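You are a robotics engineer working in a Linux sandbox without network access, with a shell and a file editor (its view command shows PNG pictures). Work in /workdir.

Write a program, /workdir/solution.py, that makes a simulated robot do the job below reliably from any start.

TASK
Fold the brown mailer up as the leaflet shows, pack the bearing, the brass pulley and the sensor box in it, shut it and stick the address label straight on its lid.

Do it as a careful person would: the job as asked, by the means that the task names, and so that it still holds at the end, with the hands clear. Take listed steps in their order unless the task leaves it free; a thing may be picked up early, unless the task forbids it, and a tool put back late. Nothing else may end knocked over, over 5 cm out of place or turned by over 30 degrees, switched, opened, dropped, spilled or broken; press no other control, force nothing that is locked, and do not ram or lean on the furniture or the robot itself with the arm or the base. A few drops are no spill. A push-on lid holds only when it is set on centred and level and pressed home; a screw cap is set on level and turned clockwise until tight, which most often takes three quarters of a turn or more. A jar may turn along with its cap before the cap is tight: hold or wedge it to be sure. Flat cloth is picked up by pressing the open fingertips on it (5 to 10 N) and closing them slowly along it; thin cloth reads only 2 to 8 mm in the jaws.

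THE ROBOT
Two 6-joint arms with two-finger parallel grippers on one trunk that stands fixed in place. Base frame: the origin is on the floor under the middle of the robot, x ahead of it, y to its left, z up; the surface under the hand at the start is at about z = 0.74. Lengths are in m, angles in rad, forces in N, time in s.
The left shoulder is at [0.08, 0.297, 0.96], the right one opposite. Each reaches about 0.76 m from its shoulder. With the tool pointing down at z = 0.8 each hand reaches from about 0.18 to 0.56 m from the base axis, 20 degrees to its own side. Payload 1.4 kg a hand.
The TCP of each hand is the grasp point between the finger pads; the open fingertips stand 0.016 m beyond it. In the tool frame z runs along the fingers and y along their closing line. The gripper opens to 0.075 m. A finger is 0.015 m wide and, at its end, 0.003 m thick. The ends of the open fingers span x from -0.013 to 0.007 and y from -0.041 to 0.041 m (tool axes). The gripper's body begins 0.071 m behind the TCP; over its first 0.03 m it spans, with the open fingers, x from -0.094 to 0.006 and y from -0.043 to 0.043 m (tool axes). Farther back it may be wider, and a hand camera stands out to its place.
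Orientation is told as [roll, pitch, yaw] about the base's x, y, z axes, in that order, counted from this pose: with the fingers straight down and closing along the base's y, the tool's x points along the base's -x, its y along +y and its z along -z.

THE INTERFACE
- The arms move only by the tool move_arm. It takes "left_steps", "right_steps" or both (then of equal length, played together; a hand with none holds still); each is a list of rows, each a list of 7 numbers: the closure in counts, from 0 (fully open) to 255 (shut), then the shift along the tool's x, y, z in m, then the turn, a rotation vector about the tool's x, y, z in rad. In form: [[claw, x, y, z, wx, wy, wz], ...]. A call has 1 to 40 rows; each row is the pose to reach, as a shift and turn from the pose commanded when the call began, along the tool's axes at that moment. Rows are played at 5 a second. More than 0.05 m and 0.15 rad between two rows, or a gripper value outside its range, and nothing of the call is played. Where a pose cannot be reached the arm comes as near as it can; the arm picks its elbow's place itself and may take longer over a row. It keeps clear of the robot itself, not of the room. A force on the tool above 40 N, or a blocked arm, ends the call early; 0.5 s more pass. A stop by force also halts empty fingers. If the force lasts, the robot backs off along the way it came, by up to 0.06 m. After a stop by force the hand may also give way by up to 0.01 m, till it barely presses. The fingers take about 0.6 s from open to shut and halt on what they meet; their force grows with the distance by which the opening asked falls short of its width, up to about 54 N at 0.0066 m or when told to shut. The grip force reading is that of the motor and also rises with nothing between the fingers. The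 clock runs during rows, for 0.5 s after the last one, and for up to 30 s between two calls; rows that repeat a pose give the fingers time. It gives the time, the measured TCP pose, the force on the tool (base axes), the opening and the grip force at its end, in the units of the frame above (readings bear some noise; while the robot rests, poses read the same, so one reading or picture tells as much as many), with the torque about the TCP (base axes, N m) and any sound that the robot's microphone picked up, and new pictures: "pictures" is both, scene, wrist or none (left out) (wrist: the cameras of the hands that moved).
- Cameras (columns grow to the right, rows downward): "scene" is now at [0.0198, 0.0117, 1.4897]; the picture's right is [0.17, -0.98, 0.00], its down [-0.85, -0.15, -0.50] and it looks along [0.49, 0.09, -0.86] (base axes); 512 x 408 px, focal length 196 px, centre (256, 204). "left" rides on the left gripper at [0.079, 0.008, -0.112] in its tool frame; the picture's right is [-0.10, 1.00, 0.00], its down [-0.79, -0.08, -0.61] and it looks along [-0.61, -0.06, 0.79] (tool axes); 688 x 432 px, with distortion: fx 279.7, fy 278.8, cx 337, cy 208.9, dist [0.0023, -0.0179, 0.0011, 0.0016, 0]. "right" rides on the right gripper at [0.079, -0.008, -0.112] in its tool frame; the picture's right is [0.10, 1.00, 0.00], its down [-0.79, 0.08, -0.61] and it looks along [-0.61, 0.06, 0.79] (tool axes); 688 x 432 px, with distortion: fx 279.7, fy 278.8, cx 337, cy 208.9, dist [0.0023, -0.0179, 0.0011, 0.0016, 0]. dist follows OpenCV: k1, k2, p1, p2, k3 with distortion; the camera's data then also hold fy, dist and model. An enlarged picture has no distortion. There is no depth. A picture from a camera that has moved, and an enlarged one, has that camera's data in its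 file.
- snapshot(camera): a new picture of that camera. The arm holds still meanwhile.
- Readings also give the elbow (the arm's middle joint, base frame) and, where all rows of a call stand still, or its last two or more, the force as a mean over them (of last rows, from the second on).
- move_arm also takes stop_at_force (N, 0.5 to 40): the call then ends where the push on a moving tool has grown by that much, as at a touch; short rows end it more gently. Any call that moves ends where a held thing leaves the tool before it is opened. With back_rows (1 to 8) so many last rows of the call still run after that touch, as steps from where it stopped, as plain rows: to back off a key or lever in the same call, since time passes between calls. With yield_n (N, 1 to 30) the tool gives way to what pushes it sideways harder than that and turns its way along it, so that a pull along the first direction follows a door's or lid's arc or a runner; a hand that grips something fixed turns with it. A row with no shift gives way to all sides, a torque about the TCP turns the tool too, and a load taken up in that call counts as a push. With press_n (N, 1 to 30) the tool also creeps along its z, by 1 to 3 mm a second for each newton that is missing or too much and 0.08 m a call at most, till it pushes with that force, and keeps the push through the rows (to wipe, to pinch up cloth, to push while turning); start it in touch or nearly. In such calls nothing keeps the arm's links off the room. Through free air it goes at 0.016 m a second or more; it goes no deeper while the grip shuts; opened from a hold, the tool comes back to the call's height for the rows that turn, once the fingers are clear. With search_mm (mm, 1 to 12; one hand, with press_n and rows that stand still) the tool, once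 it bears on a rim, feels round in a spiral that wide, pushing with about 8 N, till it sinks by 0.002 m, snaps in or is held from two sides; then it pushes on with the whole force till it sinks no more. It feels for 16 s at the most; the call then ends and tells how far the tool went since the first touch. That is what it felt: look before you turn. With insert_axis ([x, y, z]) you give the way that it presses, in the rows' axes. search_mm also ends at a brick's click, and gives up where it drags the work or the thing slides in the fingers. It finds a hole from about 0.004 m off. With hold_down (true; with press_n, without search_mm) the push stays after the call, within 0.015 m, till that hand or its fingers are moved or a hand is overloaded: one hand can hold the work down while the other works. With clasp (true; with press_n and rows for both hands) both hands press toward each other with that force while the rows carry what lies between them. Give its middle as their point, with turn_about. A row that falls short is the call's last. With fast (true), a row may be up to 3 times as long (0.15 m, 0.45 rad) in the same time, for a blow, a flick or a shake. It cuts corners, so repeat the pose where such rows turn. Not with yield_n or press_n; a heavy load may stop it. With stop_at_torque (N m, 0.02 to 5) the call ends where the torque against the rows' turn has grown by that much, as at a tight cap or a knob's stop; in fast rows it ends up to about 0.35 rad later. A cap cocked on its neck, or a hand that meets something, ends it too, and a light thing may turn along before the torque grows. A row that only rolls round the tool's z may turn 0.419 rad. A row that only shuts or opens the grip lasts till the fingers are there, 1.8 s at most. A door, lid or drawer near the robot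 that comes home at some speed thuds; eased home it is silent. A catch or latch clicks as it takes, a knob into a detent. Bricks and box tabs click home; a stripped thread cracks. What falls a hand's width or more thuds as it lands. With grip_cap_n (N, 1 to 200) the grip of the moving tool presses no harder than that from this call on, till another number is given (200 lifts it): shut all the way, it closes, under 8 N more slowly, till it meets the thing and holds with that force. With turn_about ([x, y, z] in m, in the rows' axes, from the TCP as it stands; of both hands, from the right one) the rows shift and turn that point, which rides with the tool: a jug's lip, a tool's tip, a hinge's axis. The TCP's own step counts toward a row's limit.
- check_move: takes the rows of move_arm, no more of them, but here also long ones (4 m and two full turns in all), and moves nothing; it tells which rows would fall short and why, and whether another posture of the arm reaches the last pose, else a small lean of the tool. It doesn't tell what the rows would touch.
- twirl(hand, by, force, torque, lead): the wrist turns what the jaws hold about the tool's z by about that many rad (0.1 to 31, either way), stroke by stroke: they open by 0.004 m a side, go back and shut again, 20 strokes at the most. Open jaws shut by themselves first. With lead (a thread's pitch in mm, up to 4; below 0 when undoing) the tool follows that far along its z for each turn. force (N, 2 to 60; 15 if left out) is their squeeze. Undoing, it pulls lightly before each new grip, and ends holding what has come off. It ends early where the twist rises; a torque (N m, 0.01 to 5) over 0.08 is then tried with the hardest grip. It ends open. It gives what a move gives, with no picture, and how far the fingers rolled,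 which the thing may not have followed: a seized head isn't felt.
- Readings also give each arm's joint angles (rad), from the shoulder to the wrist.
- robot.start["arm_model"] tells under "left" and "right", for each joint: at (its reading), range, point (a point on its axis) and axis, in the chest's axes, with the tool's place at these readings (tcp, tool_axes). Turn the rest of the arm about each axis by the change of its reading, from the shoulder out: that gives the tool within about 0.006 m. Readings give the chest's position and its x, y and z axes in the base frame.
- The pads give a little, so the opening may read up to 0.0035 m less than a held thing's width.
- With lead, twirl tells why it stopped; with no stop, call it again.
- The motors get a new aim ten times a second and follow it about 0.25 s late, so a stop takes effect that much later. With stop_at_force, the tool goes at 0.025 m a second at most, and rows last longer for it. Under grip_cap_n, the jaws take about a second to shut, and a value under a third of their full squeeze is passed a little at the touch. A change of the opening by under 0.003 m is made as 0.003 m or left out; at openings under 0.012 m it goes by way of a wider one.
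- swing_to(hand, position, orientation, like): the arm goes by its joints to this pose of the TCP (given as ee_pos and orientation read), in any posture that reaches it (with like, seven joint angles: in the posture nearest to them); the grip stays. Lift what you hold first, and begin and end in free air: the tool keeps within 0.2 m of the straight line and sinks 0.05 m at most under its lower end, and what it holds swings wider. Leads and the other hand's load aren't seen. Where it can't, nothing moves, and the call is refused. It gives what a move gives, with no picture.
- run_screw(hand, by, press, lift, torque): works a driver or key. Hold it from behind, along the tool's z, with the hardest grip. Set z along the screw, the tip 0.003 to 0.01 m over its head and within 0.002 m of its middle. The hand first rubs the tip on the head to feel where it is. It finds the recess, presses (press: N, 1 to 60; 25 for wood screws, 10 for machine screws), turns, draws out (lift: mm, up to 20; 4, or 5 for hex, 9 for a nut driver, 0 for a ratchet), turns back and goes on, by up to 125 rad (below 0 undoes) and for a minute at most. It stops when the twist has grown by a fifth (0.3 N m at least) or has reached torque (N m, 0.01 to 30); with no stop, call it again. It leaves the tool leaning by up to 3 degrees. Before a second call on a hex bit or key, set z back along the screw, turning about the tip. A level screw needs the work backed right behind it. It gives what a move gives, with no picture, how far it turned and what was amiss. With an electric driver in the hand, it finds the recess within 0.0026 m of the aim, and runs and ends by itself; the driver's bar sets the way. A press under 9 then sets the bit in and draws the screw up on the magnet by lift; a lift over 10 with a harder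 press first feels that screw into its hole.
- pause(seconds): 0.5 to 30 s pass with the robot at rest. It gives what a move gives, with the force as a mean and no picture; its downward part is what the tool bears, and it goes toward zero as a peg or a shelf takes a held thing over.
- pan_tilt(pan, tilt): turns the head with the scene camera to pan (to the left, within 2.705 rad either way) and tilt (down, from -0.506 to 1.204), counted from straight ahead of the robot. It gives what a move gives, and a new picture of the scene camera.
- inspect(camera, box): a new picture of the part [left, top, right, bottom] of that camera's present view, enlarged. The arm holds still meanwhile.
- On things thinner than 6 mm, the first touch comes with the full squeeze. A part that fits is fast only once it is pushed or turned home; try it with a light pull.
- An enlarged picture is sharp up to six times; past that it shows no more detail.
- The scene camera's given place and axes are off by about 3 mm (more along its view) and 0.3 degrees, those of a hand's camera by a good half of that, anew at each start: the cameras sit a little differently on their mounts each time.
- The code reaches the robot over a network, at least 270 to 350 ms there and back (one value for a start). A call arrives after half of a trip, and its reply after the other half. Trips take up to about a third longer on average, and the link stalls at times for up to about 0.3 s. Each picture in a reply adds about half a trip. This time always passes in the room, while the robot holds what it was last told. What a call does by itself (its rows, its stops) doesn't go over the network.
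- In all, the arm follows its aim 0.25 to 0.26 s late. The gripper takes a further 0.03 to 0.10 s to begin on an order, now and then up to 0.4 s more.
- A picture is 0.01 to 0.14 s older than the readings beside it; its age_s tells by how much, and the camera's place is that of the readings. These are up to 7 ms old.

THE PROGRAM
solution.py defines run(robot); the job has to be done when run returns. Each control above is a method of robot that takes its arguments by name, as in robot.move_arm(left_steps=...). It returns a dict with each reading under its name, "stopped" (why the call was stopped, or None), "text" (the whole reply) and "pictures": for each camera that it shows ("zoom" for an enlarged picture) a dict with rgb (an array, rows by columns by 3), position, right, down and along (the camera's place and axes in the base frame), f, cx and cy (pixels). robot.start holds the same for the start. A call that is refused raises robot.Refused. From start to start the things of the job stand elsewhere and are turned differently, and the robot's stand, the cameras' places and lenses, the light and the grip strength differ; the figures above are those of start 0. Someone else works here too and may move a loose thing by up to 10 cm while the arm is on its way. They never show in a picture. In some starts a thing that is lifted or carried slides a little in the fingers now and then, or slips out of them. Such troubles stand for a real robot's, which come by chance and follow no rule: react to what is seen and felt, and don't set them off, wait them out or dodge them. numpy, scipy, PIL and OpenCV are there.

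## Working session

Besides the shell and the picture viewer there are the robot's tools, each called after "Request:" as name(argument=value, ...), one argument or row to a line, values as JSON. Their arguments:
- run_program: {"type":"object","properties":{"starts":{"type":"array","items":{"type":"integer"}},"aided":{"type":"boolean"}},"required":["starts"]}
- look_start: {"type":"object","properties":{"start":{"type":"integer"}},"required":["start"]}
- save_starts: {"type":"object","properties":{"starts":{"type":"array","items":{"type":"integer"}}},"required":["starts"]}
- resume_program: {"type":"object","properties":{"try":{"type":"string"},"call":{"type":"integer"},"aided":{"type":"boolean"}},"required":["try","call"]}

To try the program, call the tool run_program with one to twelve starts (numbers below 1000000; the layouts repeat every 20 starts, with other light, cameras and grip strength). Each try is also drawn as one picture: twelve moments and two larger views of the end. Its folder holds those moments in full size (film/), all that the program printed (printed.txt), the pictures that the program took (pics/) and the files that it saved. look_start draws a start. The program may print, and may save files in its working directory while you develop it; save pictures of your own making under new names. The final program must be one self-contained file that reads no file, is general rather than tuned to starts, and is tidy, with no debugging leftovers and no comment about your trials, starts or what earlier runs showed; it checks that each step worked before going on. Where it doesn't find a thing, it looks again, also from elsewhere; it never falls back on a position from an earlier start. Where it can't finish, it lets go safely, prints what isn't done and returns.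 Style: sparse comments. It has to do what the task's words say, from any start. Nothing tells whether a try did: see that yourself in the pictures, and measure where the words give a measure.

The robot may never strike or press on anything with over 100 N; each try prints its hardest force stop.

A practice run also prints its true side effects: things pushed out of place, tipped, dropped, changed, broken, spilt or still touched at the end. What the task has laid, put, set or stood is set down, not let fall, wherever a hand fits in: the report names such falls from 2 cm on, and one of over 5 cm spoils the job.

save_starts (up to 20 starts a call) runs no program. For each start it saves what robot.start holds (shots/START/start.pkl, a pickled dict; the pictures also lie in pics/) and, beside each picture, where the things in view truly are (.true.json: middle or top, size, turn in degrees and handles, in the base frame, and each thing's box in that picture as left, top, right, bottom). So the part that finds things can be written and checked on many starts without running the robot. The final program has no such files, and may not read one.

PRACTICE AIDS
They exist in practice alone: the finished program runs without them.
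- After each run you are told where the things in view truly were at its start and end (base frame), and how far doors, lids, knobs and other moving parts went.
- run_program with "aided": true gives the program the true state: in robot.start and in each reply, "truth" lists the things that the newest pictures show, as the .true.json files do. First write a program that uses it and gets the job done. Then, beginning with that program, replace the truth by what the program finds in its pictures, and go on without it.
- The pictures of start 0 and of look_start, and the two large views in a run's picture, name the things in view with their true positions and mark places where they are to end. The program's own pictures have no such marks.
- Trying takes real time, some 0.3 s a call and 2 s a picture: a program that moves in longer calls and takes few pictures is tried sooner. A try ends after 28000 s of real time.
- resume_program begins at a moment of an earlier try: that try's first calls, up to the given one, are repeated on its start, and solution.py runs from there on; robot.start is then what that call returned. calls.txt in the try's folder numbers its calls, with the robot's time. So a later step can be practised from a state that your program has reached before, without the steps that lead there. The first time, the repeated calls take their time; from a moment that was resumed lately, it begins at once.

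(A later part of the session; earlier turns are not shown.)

View /tmp/m.png

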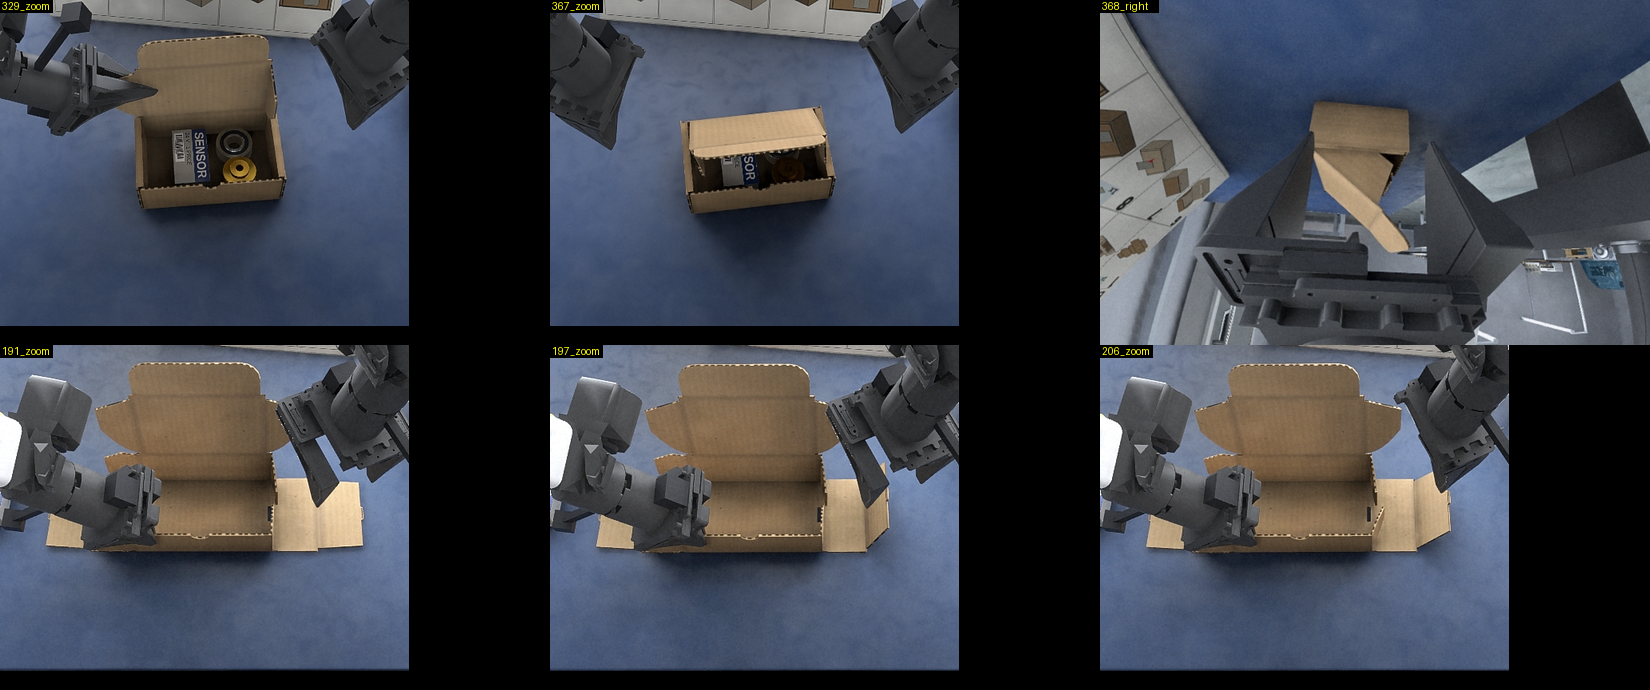

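```bash
cd /workdir; ls; wc -l src/*; cat src/c_fold.py
```

```text
__pycache__
dev
lg
lq
mk
mkfinal
pics
runs
shots
solution.py
src
src_old1
src_old2
src_old3
src_old4
src_old5
src_old6
src_old7
src_old8
src_old9
start0
wz
   278 src/a_core.py
   376 src/b_see.py
   494 src/c_fold.py
   210 src/d_pack.py
    96 src/e1.py
    86 src/e2.py
   102 src/e3.py
    88 src/e4.py
   174 src/e5.py
    26 src/e6.py
    27 src/e7.py
    24 src/e8.py
    15 src/e9.py
   649 src/e_job.py
    16 src/f_run.py
   138 src/x_dbg.py
  2799 total


# ---------------------------------------------------------------- folding

def polar(angle):
    return np.array([np.cos(angle * DEG), np.sin(angle * DEG)])


def span(a, b, step):
    return np.linspace(a, b, int(np.ceil(abs(b - a) / step)) + 1)


def blend(t, keys):
    return np.array([np.interp(t, list(keys), column) for column in zip(*keys.values())])


class Folder:
    """Folds the mailer. Places are in mm: toward the hand's own side, toward the lid, and up."""

    def __init__(self, arms, box):
        self.arms, self.box = arms, box
        self.rise = {h: 0.0 for h in HANDS}

    def axes(self, h):
        return self.box.R * [-SIDE[h], 1, 1]

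    def place(self, h, at, R, gap, push, finger):
        """The aim that puts the middle of the fingertips, or the tip toward `finger`, at this place."""
        M = self.axes(h)
        lever = np.zeros(3) if finger is None else R[:, 1] * np.sign(R[:, 1] @ M @ finger) * gap * MM / 2
        p = self.box.centre + M @ at * MM + Z * self.rise[h]
        return Aim(p - lever, R, gap * MM, M @ push, np.cross(lever, M @ push))

    def aim(self, h, at, pose, gap=0, push=(0, 0, 0), finger=None):
        """pose: the camera's turn from the front to the hand's own side, then the leans to that side and the front."""
        yaw, out, front = np.array(pose) * DEG
        lean = self.axes(h) @ [np.tan(out), 1e-9 - np.tan(front), 0]
        R = tool(self.box.yaw + np.pi / 2 - SIDE[h] * yaw, lean, np.arctan(np.linalg.norm(lean)))
        corner = max(4 * R[2, 0], -6 * R[2, 0]) + 2.5 * abs(R[2, 1])
        return self.place(h, at + corner * Z, R, gap, push, finger)

    def slanted(self, h, at, up, edge, push=(0, 0, 0), gap=0, finger=None):
        """Fingers that slant along `up`, their pads along `edge` and the camera away from it."""
        M, up = self.axes(h), unit(up)
        x = M @ unit((up @ edge) * up - edge)
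        return self.place(h, at, np.column_stack([x, np.cross(x, M @ up), -M @ up]), gap, push, finger)

    def touched(self, h, sunk=3):
        """Takes the height at which the fingertip bears as the true one."""
        a = self.arms.aim[h]
        self.rise[h] += np.clip(self.arms.pose(h)[0][2] - a.p[2] - sunk * MM - 0.1 * MM * a.push[2], -8 * MM, 8 * MM)

    def hold(self, h, u, v, pose, force=18):
        a = self.aim(h, (u, v, 2.6), pose)
        return [a.but(Z * z * MM) for z in (70, 22, 11, 7, 3.5, 0)] + [a.but(push=-Z * f) for f in (1, 2, 4, force)]

    def land(self, h, at, pose, gap=0, finger=None):
        a = self.aim(h, (*at, 0), pose, gap, finger=finger)
        return ([a.but(Z * z * MM) for z in (70, 22, 11, 7, 3.5, 0, -3)]
                + [self.aim(h, (*at, -3), pose, gap, (0, 0, -f), finger) for f in (1, 2, 4)])

    def clear(self, h, by=0.07):
        a = self.arms.aim[h].but(push=0 * Z, twist=0 * Z)
        return [a, a.but(Z * by)]

    def pry(self, h, hinge, length, pose, thrust, lift, angle):
        """Presses a pad on the edge of a flat panel and turns the panel up by friction."""
        A = self.arms
        hinge = np.array([*hinge, 0.0])

        def at(t, out=0.0, push=(0, 0), spin=(0, 0)):
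            c, s = polar(t)
            radial, across = s * Z + c * X, c * Z - s * X
            f = -push[0] * X - push[1] * Z - spin[0] * radial + spin[1] * across
            return self.aim(h, hinge + (length + out) * radial, pose, 70, f, X)

        def turning(angles):
            return [at(t, spin=(thrust * (1 - t / 300), lift * min(1, 0.15 + t / 12))) for t in angles]

        first = 390 / length
        for attempt in range(5):
            if attempt:
                A.go({h: [at(12), at(12, 11)] + self.land(h, (hinge + (length + 11) * X)[:2], pose, 70, X)[2:]})
            self.touched(h)
            way = [at(0, s, (f, 5)) for s, f in ((10, 1), (10, 2), (8, 3), (4, 3.5), (0, 3.5), (0, 4.5))]
            way += [at(0, 0, (f, 5)) for f in span(5.5, max(5.5, thrust), 2)]
            way += [at(0, 0, (thrust, down)) for down in (3, 1, 0)]
            A.go({h: way + turning(first * np.array([0.12, 0.37, 0.62, 1]))})
            self.note('edge', h, OTHER[h])
            if (at(0).p - A.pose(h)[0]) @ self.axes(h) @ X < 0.022:
                break
        return turning(span(1.6 * first, angle, 0.9 * first)), [at(angle - 8, spin=(thrust / 3, lift / 3)), at(angle - 15, 2), at(angle - 15, 14)]

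    def pinch(self, h, grip, wide, force):
        """Comes from the side to a panel that has been turned up a little, and shuts the jaws on it."""
        side, under = self.axes(h) @ X, grip.R[:, 1] * SIDE[h]
        way = [grip.but(side * u * MM + Z * z * MM - under * 0.008, gap=wide * MM + 0.016)
               for u, z in ((36, 30), (36, 8), (34, 0), (22, 0), (10, 0))]
        self.arms.go({h: way + [grip.but(gap=wide * MM)] + [grip] * 5}, grip_cap_n=force)
        if self.arms.gap(h) > CARD / 2:
            return True
        self.arms.go({h: way[::-1]}, grip_cap_n=200)
        return False

    def on_ear(self, h, wall, push=0.0):
        """The aim for jaws that hold a front ear, with the front wall at this angle."""
        c, s = polar(wall)
        t, n = np.array([0, -c, s]), np.array([0, s, c])
        up = unit([0.64 - 0.12 * s, 0.2, 0.75])
        w = unit(up - (up @ t) * t)
        return self.slanted(h, (85, -51.5, 1.3) + 36 * t + 17 * w, up, -t, push * (n - 0.5 * X))

    def front_wall(self, h, flat=True):
        """Turns up an ear, if it is still flat, and lifts the front wall by it."""
        A, o = self.arms, OTHER[h]
        pose = (-5, 4, 0)
        A.go({h: [self.aside(h)] + (self.land(h, (144, -72), pose, 70, X) if flat else []), o: self.hold(o, 36, -24, (58, 34, -4), 21)})
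        if flat:
            up, off = self.pry(h, (85, -72), 48.3, pose, 6, 3, 48)
            A.go({h: up + up[-1:] + off})
        if not self.pinch(h, self.on_ear(h, 0), 24, 18):
            return
        self.note('ear pinched', h, o, look=(85, -70))
        way = [self.on_ear(h, t, min(7.5, t / 3)) for t in span(6, 64, 7)]
        A.go({h: way + way[-1:]})
        self.note('lifted', h, o, look=(85, -70))
        free = self.on_ear(h, 28).but(gap=0.024)
        A.go({h: [self.on_ear(h, 44, 2), self.on_ear(h, 28), free, free, free.but(-free.R[:, 2] * 0.04)]}, grip_cap_n=200)

    def on_wall(self, h, wall, gap=0, push=(0, 0), depth=24, u=72, least=72):
        """The aim for jaws astride the end of the front wall, the outer pad on its top edge."""
        t, n = np.array([0, *polar(180 - wall)]), np.array([0, *polar(90 - wall)])
        hand = np.array([0, *polar(180 - max(wall, least))])
        slant = np.interp(wall, (40, 76), (32, 41)) * DEG
        p = (u, -51.5, 1.3) + 54 * t - depth * hand - 1.3 * n * (gap > 0)
        return self.slanted(h, np.maximum(p, (0, -200, 6)), np.cos(slant) * hand + np.sin(slant) * X, -X, (0, *push), gap, -Y)

    def front_over(self, h):
        """Gets behind the front wall, pushes it up, then grips it and bends it over."""
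        A, o = self.arms, OTHER[h]
        if not A.aim[o].push.any():
            A.go({o: self.hold(o, 36, -24, (58, 34, -4), 21)})
        start = self.on_wall(h, 15, 70, least=82).but(-self.axes(h) @ Y * 0.010)
        way = [self.aim(h, (115, -75, 80), (45, 28, -2), 70), start.but(Z * 0.055), start.but(Z * 0.015), start]
        way += [self.on_wall(h, 18, 70, (2, -0.5)), self.on_wall(h, 20, 70, (5, 1))]
        for t in span(26, 76, 8):
            thrust, across = np.interp(t, (35, 70), (4.5, 0)), np.interp(t, (20, 34, 76), (1.5, 4.5, 5.5))
            push = across * polar(90 - t) - thrust * polar(180 - t)
            way.append(self.on_wall(h, t, np.interp(t, (30, 76), (70, 34)), push, np.interp(t, (35, 76), (20, 24))))
        A.go({h: way + way[-1:]})
        self.note('pushed', h, o, look=(0, -51))
        A.go({h: [self.on_wall(h, 76, 20, (4, 0)), self.on_wall(h, 78, 0, (2, -1))] + [self.on_wall(h, 80, 0, (0, -3))] * 4})
        self.note('gripped', h, o, look=(0, -51))
        A.go({o: self.clear(o, 0.03) + [self.aside(o)]})
        way = [self.on_wall(h, t, 0, (0, -5)).but(twist=-0.3 * self.box.u) for t in span(86, 144, 8)]
        A.go({h: way + way[-1:]})
        self.note('bent', h, look=(0, -51))
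        free = self.on_wall(h, 82).but(gap=0.03)
        way = [self.on_wall(h, t, 0, (0, -3)) for t in span(130, 82, 12)]
        A.go({h: way + [free, free, free.but(Z * 0.05)]})
        self.note('released', h, look=(0, -51))

    def on_wing(self, h, wall, push=(0, 0)):
        """The aim for jaws that hold a wing, with the back wall and the lid at this angle."""
        t = np.array([0, *polar(min(wall * 1.04, 141))])
        up = unit([0.66, -0.28, 0.7])
        p = np.array([77, *((51.5, 1.3) + 53 * polar(wall))]) + 58 * t + 30 * unit(up - (up @ t) * t) - 8 * up
        return self.slanted(h, p, up, t, (0, *push))

    def press_wall(self, h, wall, force=0.0, above=0.0):
        """The aim for a fingertip on the outside of the back wall, bent far over."""
        v, z = (51.5, 1.3) + 43 * polar(wall) + 1.3 * polar(wall - 90)
        return self.aim(h, (45, v, z + above), (90, 28, -15), 0, (0, *(force * polar(max(wall, 154) + 90))))

    def crease_back(self, h):
        """Presses the back wall down so far that it springs back nearly upright; this hand follows with the wing."""
        A, o = self.arms, OTHER[h]
        beside = self.aim(o, (145, 15, 65), (30, 32, -8))
        A.go({o: self.clear(o, 0.02) + [beside, self.press_wall(o, 131, 0, 35), self.press_wall(o, 131, 0, 5)]})
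        way = [(132, 1), (135, 3), (138, 5), (143, 7), (148, 9), (152, 11), (155, 13), (157, 15)] + [(158, 16.5)] * 3
        A.go({h: [self.on_wing(h, t, (0, -2)) for t, _ in way], o: [self.press_wall(o, t, f) for t, f in way]})
        self.note('wall down', h, o, look=(0, 51))
        A.go({h: [self.on_wing(h, t, (0, -2.5)) for t in (150, 143, 136, 136, 136)],
              o: [self.press_wall(o, 150, 6), self.press_wall(o, 143, 2), self.press_wall(o, 133), self.press_wall(o, 133, 0, 35), beside]})
        A.go({o: [self.aside(o)]})

    def back_wall(self, h, flat=True):
        """Turns up a wing of the lid, if it is still flat, and by it bends the back wall over; False if the jaws miss it."""
        A, o = self.arms, OTHER[h]
        pose = (-10, 6, 18)
        A.go({h: self.land(h, (133, 166), pose, 70, X)[:10 if flat else 1], o: self.clear(o, 0.04) + self.hold(o, 55, 150, (35, 24, 24))})
        if flat:
            up, off = self.pry(h, (77, 166), 45, pose, 6.5, 3.5, 55)
            A.go({h: up + up[-1:] + off})
        if not self.pinch(h, self.on_wing(h, 0), 28, 14):
            return False
        self.note('wing pinched', h, o)
        A.go({o: self.clear(o, 0.05) + self.hold(o, 40, 5, (80, 21, 3), 21)})
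        way = [self.on_wing(h, t, min(3.5, t / 6) * polar(90 + t)) for t in span(6, 74, 10)]
        A.go({h: way + [self.on_wing(h, t) for t in (62, 50, 38)]})
        A.go({o: self.clear(o, 0.06) + self.hold(o, 132, -5, (-15, 32, -6), 22)})
        self.note('moved', h, o)
        way = [self.on_wing(h, t, t / 32 * polar(np.interp(t, (0, 105, 136), (90, 195, 265)))).but(-Z * 0.004 * (t < 110))
               for t in span(50, 136, 10)]
        A.go({h: way + way[-1:]})
        self.note('wall 136', h, o, look=(0, 51))
        self.crease_back(h)
        way = [self.on_wing(h, t, (0, (90 - t) / 15)) for t in span(126, 90, 12)]
        free = way[-1].but(gap=0.03)
        A.go({h: way + [free, free, free.but(-free.R[:, 2] * 0.05)]}, grip_cap_n=200)
        self.note('released', h, o, look=(0, 51))
        return True

    def steady(self, h, box=None, depth=26, u=56):
        """Grips the front wall, slides the mailer to a new place and presses it down there; False if the jaws miss it."""
        def at(wall, gap=0, down=0):
            return self.on_wall(h, wall, gap, (0, -down), depth, u)
        A, wide = self.arms, at(73).but(gap=0.05)
        A.go({h: [self.aside(h), wide.but(Z * 0.055), wide, at(77).but(gap=0.03)] + [at(82)] * 4})
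        if A.gap(h) < CARD / 2:
            return False
        self.box = box or self.box
        A.go({h: [at(84)] * 2 + [at(86, 0, 4), at(88, 0, 16)]}, step=0.02)
        return A.gap(h) > CARD / 2

    def aside(self, h):
        return self.aim(h, (165, -20, 110), (30, 15, 8))

    def sweep(self, h, end, poses, back):
        """Sweeps an ear of the back (end 1) or front (end -1) wall through the angles that the poses are given for."""
        A, first, last = self.arms, min(poses), max(poses)

        def at(t, r=36, push=0.0):
            u, v = (85, 56 if end > 0 else 53) + r * polar(-t) + 4 * polar(90 - t)
            f = push * polar(-90 - t)
            return self.aim(h, (u, v * end, 19 if end > 0 else 14), blend(t, poses), 0, (f[0], f[1] * end, 0))

        side, start = self.axes(h) @ X, at(first, 42)
        A.go({h: [start.but(side * 0.04 + Z * 0.06), start.but(side * 0.03 + Z * 0.01), start]})
        way = [at(t, 38, max(0, t / 110, (t - 110) / 16)) for t in span(first + 20, last, 15)]
        A.go({h: way + way[-1:]})
        self.note('ear over', h, look=(85, 0))
        way = [at(t) for t in span(last - 20, back, 20)]
        A.go({h: way + [way[-1].but(side * 0.04 + Z * 0.05)]})
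        self.note('ear free', h, look=(85, 0))

    def ears(self, h):
        """Folds both ears of a side in; the back one takes two strokes, as the hand has to get round the wing."""
        self.sweep(h, 1, {-30: (5, 55, 24), 30: (0, 55, 30), 95: (-10, 58, 28)}, 65)
        self.sweep(h, -1, {-30: (55, 28, 18), 0: (55, 28, 18), 75: (75, 32, 10), 156: (82, 45, -5)}, 75)
        self.sweep(h, 1, {20: (90, 47, 43), 60: (90, 44, 34), 120: (90, 41, 26), 156: (90, 41, 30)}, 75)

    def upright(self, h):
        """Pulls the back wall upright by its ear."""
        def at(wall, gap=0, push=0, u=85):
            v, z = (51.5, 1.3) + 30 * polar(wall) + 25 * polar(wall + 90)
            return self.aim(h, (u, v, z - 3), (0, 0, 0.6 * wall - 8), gap, (0, -push / 4, -push)).but(twist=self.box.u * push / 35)
        A = self.arms
        wide = at(72, 50, u=88)
        A.go({h: [wide.but(Z * 0.06 - self.box.v * 0.02), wide.but(Z * 0.02), wide, at(72, 20)] + [at(72)] * 4}, grip_cap_n=200)
        A.go({h: [at(77, 0, 3), at(83, 0, 6), at(89, 0, 9)] + [at(94, 0, 11)] * 3})
        self.note('ear down', h, look=(85, 0))
        free = at(90, 30)
        A.go({h: [at(90, 0, 3), at(90)] + [free] * 3 + [free.but(Z * 0.05 - self.box.v * 0.03)]})
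        self.note('let go', h, look=(85, 0))

    def let_go(self, h, gap=0.03, by=0.07):
        a = self.arms.aim[h].but(push=0 * Z, twist=0 * Z)
        self.arms.go({h: [a] + [a.but(gap=gap)] * 3 + [a.but(-a.R[:, 2] * by, gap=gap), self.aside(h)]}, grip_cap_n=200)

    def side_top(self, h, thrust=5.5, lower=0, ajar=0):
        """Turns up the inner wall of a side and bends it well over; on a high arc the outer of its two creases gives."""
        A, v, pose = self.arms, -30, (-6, 6, 20)

        def at(u, z, out=6, inward=0.0, down=0.0):
            return self.aim(h, (u, v, max(z, 2)), (-6, out, 20), 70, (-inward, 0, -down), X)

        if ajar > 6:
            lower, angles = 7 + lower, span(ajar, 77, 11)
            arc = [(142, 1.3 - lower) + 58.5 * polar(t) for t in angles]
            way = [at(*arc[0] + shift) for shift in ((18, 65), (18, 15), (16, 0), (6, 0))]
            way += [at(*p, 5 + t / 13, min(2.5 + (t - ajar) / 4, np.interp(t, (45, 77), (thrust, 3.5)))) for t, p in zip(angles, arc)]
        else:
            A.go({h: self.land(h, (212, v), pose, 70, X)})
            way = self.pry(h, (125, v), 75.5, pose, thrust, 2, 24)[0]
            way += [at(187, 40 - 0.4 * lower, 8, thrust), at(180, 48 - 0.7 * lower, 10, 0.9 * thrust), at(171, 54 - lower, 11, 4), at(159, 57 - lower, 11, 3)]
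        way += [at(145, 55 - min(lower, 8), 10, 2.4), at(128, 48 - min(lower, 8) / 3, 8, 2), at(114, 42, 6, 1.8, 0.5)]
        A.go({h: way + [at(108, 36, 6, 1.8, 2)] * 2})
        self.note('top bent', h, look=(120, 0))
        A.go({h: [at(118, 52), at(140, 70), at(165, 85), self.aside(h).but(gap=OPEN)]})

    def side_wall(self, h, lower=0):
        """Lifts the outer wall by its edge till it stays ajar, then gets under it; gives whether it has come upright."""
        A = self.arms

        def at(u, z, push=(0, 0)):
            return self.aim(h, (u, -20, z), (0, 42, 22), 75, (push[0], 0, push[1]), X)

        def arc(t, radius, thrust=0.0):
            across = np.interp(t, (0, 20, 35, 90), (0.5, 3, 4.3, 4)) * (1 if thrust else min(1, t / 50))
            return at(*(88.3, 1.3) + radius * polar(t) + (2 + lower * (thrust > 0)) * polar(t - 90), across * polar(t + 90) - thrust * polar(t))

        A.go({h: [at(185, 50), at(168, 20), at(160, 8), at(156, 4 - lower / 2)]})
        A.settle(h, tries=1)
        way = [at(u, 3 - lower, (-f, 0)) for u, f in ((149, 0.5), (143, 2), (142, 4.5))]
        way += [arc(t, 54, np.interp(t, (25, 55), (4.5 + lower / 3, 2.5))) for t in (5, 9, 14, 22, 31, 40, 48, 55, 55)]
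        A.go({h: way})
        self.note('side ajar', h, look=(120, 0))
        way = [at(128, 38), at(140, 28), at(154, 22), at(154, 9), at(146, 6), at(136, 6)]
        for _ in range(3):
            way += [arc(t, np.interp(t, (12, 40, 90), (41, 38, 38))) for t in span(12, 92, 10)]
            A.go({h: way + way[-1:]})
            self.note('side up', h, look=(85, 0))
            off = (A.pose(h)[0] - way[-1].p) @ self.axes(h)
            if (off < (0.014, 0.03, 0.0115)).all():
                return off[0] > -0.0115
            way = [at(106, 46), at(128, 38), at(144, 24), at(140, 10)]
        return False

    def side_down(self, h):
        """Squeezes the inner wall down over the ears, then rolls and drags it lower till its tab clicks into the slot."""
        A = self.arms

        def at(z, out, gap, inward, down):
            return self.aim(h, (90, -20, z), (0, out, 22), gap, (-inward, 0, -down), X)

        def rolled(roll, down, grip):
            return self.on_side(h, 0, down, 20, -roll).but(twist=SIDE[h] * self.box.v * min(1, roll / 8) * grip / 30)

        def there_and_back(most, grip):
            return ((grip, [rolled(roll, 7 + roll / 3, grip) for roll in (0, *span(0, most, 5), most, most)]),
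                    (12, [rolled(roll, 5, 10) for roll in (*span(most, 0, 6), 0, 0)]))

        def strokes():
            for ridge in (0, 26, 30, 30):
                if ridge:
                    yield 200, [at(22, 8, 20, 1, 1), at(27, 22, 26, 3, 1), at(32, 40, 27, 3, 1)] + [
                        at(31, 40, 24, 2, down) for down in (3, 8, ridge, ridge, 8, 2)]
                    yield 200, [at(33, 38, 28, 3, 1), at(37, 27, 36, 3.5, 1)] + squeeze[2:]
                yield from there_and_back(20 if h == 'right' else 11, 20)
                yield from there_and_back(14 if h == 'right' else 9, 54)

        squeeze = [at(39, 34, 44, 4, 1), at(37, 27, 42, 3.5, 1), at(33, 20, 40, 3, 1.5), at(26, 10, 38, 2, 3), at(20, 2, 36, 1, 3)]
        squeeze += [at(20, 0, gap, 1, 2) for gap in (28, 20, 14)] + [rolled(0, 2, 0)] * 7
        A.clicked = False
        way = [at(43, 46, 75, 4, 0), at(42, 43, 63, 4, 0.5)] if A.aim[h].push.any() else [at(z, 25, 56, -2, 0) for z in (85, 45)]
        A.go({h: way + [at(40, 40, 54, 4, 0.5)] + squeeze[:5]}, grip_cap_n=200)
        A.go({h: squeeze[5:]}, grip_cap_n=14)
        self.note('stroke 0', h, look=(85, 0))
        for k, (grip, way) in enumerate(strokes()):
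            off = (A.pose(h)[0] - self.on_side(h, z=20).p) @ self.axes(h)
            if A.clicked or k % 6 == 0 and not (2 * CARD < A.gap(h) < 0.03 and (abs(off) < (0.02, 0.03, 0.02)).all()):
                break
            A.go({h: way}, grip_cap_n=grip)
            self.note('stroke %d' % (k + 1), h, look=(85, 0))
        A.go({h: [self.on_side(h, 0, 4, 20)] * 2}, grip_cap_n=20)
        A.go({h: [self.on_side(h, 44, 0, 20)] * 3 + [self.on_side(h, 44, z=75)]}, grip_cap_n=200)
        return A.clicked

    def on_side(self, h, gap=0, down=0, z=26, out=0):
        return self.aim(h, (85 - out / 2, -20, z), (0, out, 22), gap, (0, 0, -down))

    def hold_side(self, h, box=None):
        """Grips a finished side wall, slides the mailer to a new place and presses it down there."""
        over = [] if self.arms.aim[h].push.any() else [self.on_side(h, 30, z=70)]
        self.arms.go({h: over + [self.on_side(h, 30)] + [self.on_side(h)] * 5}, grip_cap_n=200)
        self.box = box or self.box
        way = [self.on_side(h, 0, f).but(twist=SIDE[h] * self.box.v * f / 30) for f in (0, 0, 4, 12)]
        self.arms.go({h: way}, step=0.02)

    def by_wing(self, h, u, v, gap, push=(0, 0, 0), z=110):
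        """The aim for jaws that come from the side, astride the upright lid; the left ones pass under the tuck flap."""
        up, edge = ((0.83, 0.03, 0.56), -Z) if h == 'left' else ((0.76, -0.03, 0.65), Z)
        return self.slanted(h, (u, 53 + v, z), up, edge, push, gap)

    def hold_lid(self, h):
        way = [self.aside(h), self.by_wing(h, 150, 0, 44, z=150), self.by_wing(h, 125, 0, 44), self.by_wing(h, 56, 0, 44)]
        self.arms.go({h: way + [self.by_wing(h, 56, 0, 0)] * 6 + [self.by_wing(h, 56, 0, 0, (0, 0, -7))]}, grip_cap_n=200)

    def wing(self, h):
        """Sweeps a wing forward with one finger till it is inside the jaws."""
        path = (145, 22, 0, 0), (111, 20, 0, 0), (110, 0, 0.5, 1), (107, -18, 1, 2), (96, -30, 1.5, 1.5), (78, -33, 2, 0), (64, -31, 2, -0.5), (52, -27, 2, 0)
        self.arms.go({h: [self.by_wing(h, 145, 0, 54, z=125)] + [self.by_wing(h, u, v + 27, 54, (-inward, -forward, 0)) for u, v, inward, forward in path]})
        self.note('wing over', h, OTHER[h], look=(85, 50))

    def first_wing(self, h):
        """Squeezes the wing so far that it springs back square."""
        A = self.arms
        self.wing(h)
        A.go({h: [self.by_wing(h, 51, -7, 17, (-1, 0, 0))] * 5}, grip_cap_n=200)
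        A.go({h: [self.by_wing(h, u, -7, gap) for u, gap in ((62, 17), (75, 17), (100, 20), (135, 20))] + [self.aside(h)]})
        self.note('wing free', h, OTHER[h], look=(85, 50))

    def last_wing(self, h):
        """Folds the second wing while the other hand holds the tuck flap, then holds the lid through it."""
        A, o = self.arms, OTHER[h]
        way = [self.aside(o).but(Z * 0.09)] + [self.on_lid(o, 89, along, 0, gap) for along, gap in ((165, 36), (112, 36))]
        A.go({o: way + [self.on_lid(o, 89, 112)] * 5 + [self.on_lid(o, 89, 112, push=(-8, 0))]})
        self.note('flap pinched', h, o, look=(0, 50))
        for _ in range(3):
            A.go({h: [self.by_wing(h, 56, 0, gap) for gap in (0, 30, 44, 44)]})
            self.wing(h)
            A.go({h: [self.by_wing(h, 51, -7, 17, (-1, 0, 0))] * 2 + [self.by_wing(h, 52, -1.3, 0)] * 4 + [self.by_wing(h, 52, -1.3, 0, (0, 0, -7))]})
            self.note('wing squeezed', h, o, look=(85, 50))
            if A.gap(h) > 1.4 * CARD:
                break
        else:
            raise Failed('a wing of the lid does not fold')
        A.go({o: [self.on_lid(o, 89, along, 0, gap) for along, gap in ((112, 0), (112, 30), (112, 30), (165, 30))]})

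    def on_lid(self, h, lid, along, over=0.0, gap=0, push=(0, 0), lean=None, finger=None):
        """The aim for jaws at the lid's far edge; `lid` is its slope, `along` and `over` count from its hinge."""
        t, n = np.array([0, *polar(180 - lid)]), np.array([0, *polar(90 - lid)])
        hand = t if lean is None else np.array([0, *polar(90 + lean)])
        return self.slanted(h, (-10, 52.3, 54.5) + along * t + over * n, hand + 0.85 * X, -X, push[0] * t + push[1] * n, gap, finger)

    def flap(self, h):
        """Pushes the tuck flap over with one finger while the other hand holds the lid, then squeezes it against the lid."""
        A, o = self.arms, OTHER[h]
        held, rest, bias = A.aim[o], None, 0.0

        def at(angle, radius, force=0.0, toward=0.0, gap=54):
            up, front = radius * polar(angle)
            return self.on_lid(h, 89, 100 + up, 3 - front - give, gap, force * polar(-90 - toward), finger=-Y)

        def push(way):
            A.go({h: way, o: [held.but(push=held.push - self.box.v * f, twist=self.box.u * f * 0.06) for f in (a.push @ self.box.v for a in way)]})
            tip = (A.pose(h)[0] - self.on_lid(h, 89, 100, 3, 54, finger=-Y).p) / MM
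            return np.array([tip[2], -tip @ self.box.v - 0.3 * np.linalg.norm(way[-1].push)])

        for attempt in range(5):
            give, r = bias, 35.0
            start = self.on_lid(h, 89, 138, 20, 54, finger=-Y)
            A.go({h: [start.but(Z * 0.032), start], o: [held] * 2})
            A.settle(h)
            if attempt:
                tip = push([at(a, r, 1.5, a) for a in (0, 15, 30, 40, 40)])
                t, force = np.arctan2(tip[1] - bias, tip[0]) / DEG, 4.5
            else:
                tip = push([at(a, 38, f, a) for a, f in ((0, 2), (4, 4), (8, 5), (8, 5))])
                t, force, rest, bias = 10.0, 7.0, A.pose(o)[0], np.clip(tip[1] - 6.5, -8, 12)
                give, r = bias, 38.0
            for _ in range(20):
                tip = push([at(min(t + lead, 112), r, force, min(t + 18, 100)) for lead in (6, 12, 12)])
                give = bias + np.clip(2 * (rest - A.pose(o)[0]) @ self.box.v / MM, -6, 10)
                tip[1] -= give
                was, t, reach = t, np.arctan2(tip[1], tip[0]) / DEG, np.linalg.norm(tip)
                self.note('flap %.0f r %.0f give %.0f force %.1f' % (t, reach, give, force), h, o, look=(0, 50))
                r, force = np.clip(reach + 2, 36, 40), min(force + np.clip((was + 12 - t) / 8, -1.5, 0.8), 14)
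                if t > 95 or not 18 < reach < 43:
                    break
            if t > 95 and reach < 43:
                way = [self.on_lid(h, 89, along, 1.5 - give / 2, gap, (-share * force, 0), finger=Y) for along, gap, share in
                       ((89, 44, 0.85), (88, 38, 0.8), (85, 33, 0.7), (82, 29, 0.5), (82, 26, 0.3), (82, 26, 0.15), (82, 26, 0.1))]
                A.go({h: way, o: [held]}, grip_cap_n=200)
                self.note('flap held', h, o, look=(0, 50))
                if (A.pose(h)[0] - way[-1].p) @ self.box.v < 0.009 and A.gap(h) < 0.03:
                    return
            way = [at(a, 60, gap=74) for a in span(np.clip(t, 40, 100), 20, 20)]
            A.go({h: way[:1] + way, o: [held]})
        raise Failed('the tuck flap does not fold')

    def shut(self, h):
        """Squeezes the tuck flap, lowers the lid by it and lets the flap spring out behind the front wall."""
        A = self.arms
        o = OTHER[h]
        A.go({o: [self.by_wing(o, u, -5, gap) for u, gap in ((52, 0), (52, 14), (52, 14), (75, 16), (100, 20), (135, 20))] + [self.aside(o)]})
        self.note('flap squeezed', h, look=(0, 50))
        way = [self.on_lid(h, t, 82, 1.5, 26, finger=Y).but(push=-Z * 4, twist=self.box.u * 0.15) for t in span(84, 37, 10)]
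        A.go({h: way + way[-1:]})
        self.note('lowered', h, look=(0, 0))
        A.go({h: [self.on_lid(h, t, 81, 1.3, gap, (0, -3), lean, Y) for t, lean, gap in
                  ((31, 55, 26), (26, 55, 26), (22, 53, 26), (18, 50, 27), (18, 50, 27))]})
        self.note('entered', h, look=(0, 0))
        A.go({h: [self.on_lid(h, t, 80, 1.3, gap, (0, -3.5), lean, Y) for t, lean, gap in ((17, 35, 33), (15, 15, 46), (13, 8, 56))]})
        self.note('unrolled', h, look=(0, 0))
        A.go({h: [self.on_lid(h, t, 80, 1.3, 56, (0, -f), 8, Y) for t, f in ((10, 5), (4, 7), (0, 9), (-1, 10), (-1, 10))]})
        self.note('home', h, look=(0, 0))
        way = [self.on_lid(h, 0, 80, 1.3, 56, (0, -f), 8, Y) for f in (6, 3, 1.5, 0)]
        A.go({h: way + [way[-1].but(Z * z * MM) for z in (3, 6, 10, 15, 22, 32, 50, 100)]})
        self.note('off', h, look=(0, 0))

    def press_lid(self, h):
        a = self.aim(h, (0, -36, 51), (90, 25, 5))
        way = [a.but(Z * z * MM) for z in (70, 45, 35, 28, 22, 16, 11, 7, 3.5, 0)] + [a.but(push=-Z * f) for f in (2, 4, 7, 7, 3, 1.5, 0)]
        self.arms.go({h: way + [a.but(Z * z * MM) for z in (3, 6, 10, 15, 20, 30, 40, 70)]})

    def shove(self, box):
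        """Pushes the mailer on to a new place with a fingertip of each hand on its front wall."""
        def way(h, places):
            return [self.aim(h, (60, v, z), (90, 22, 8)) for v, z in places]
        ways = {h: [self.aside(h)] + way(h, ((-76, 90), (-74, 32), (-58, 30))) for h in HANDS}
        self.box = box
        self.arms.go({h: ways[h] + way(h, ((-57, 30), (-57, 30), (-72, 32), (-75, 90))) + [self.aside(h)] for h in HANDS}, step=0.02)
```

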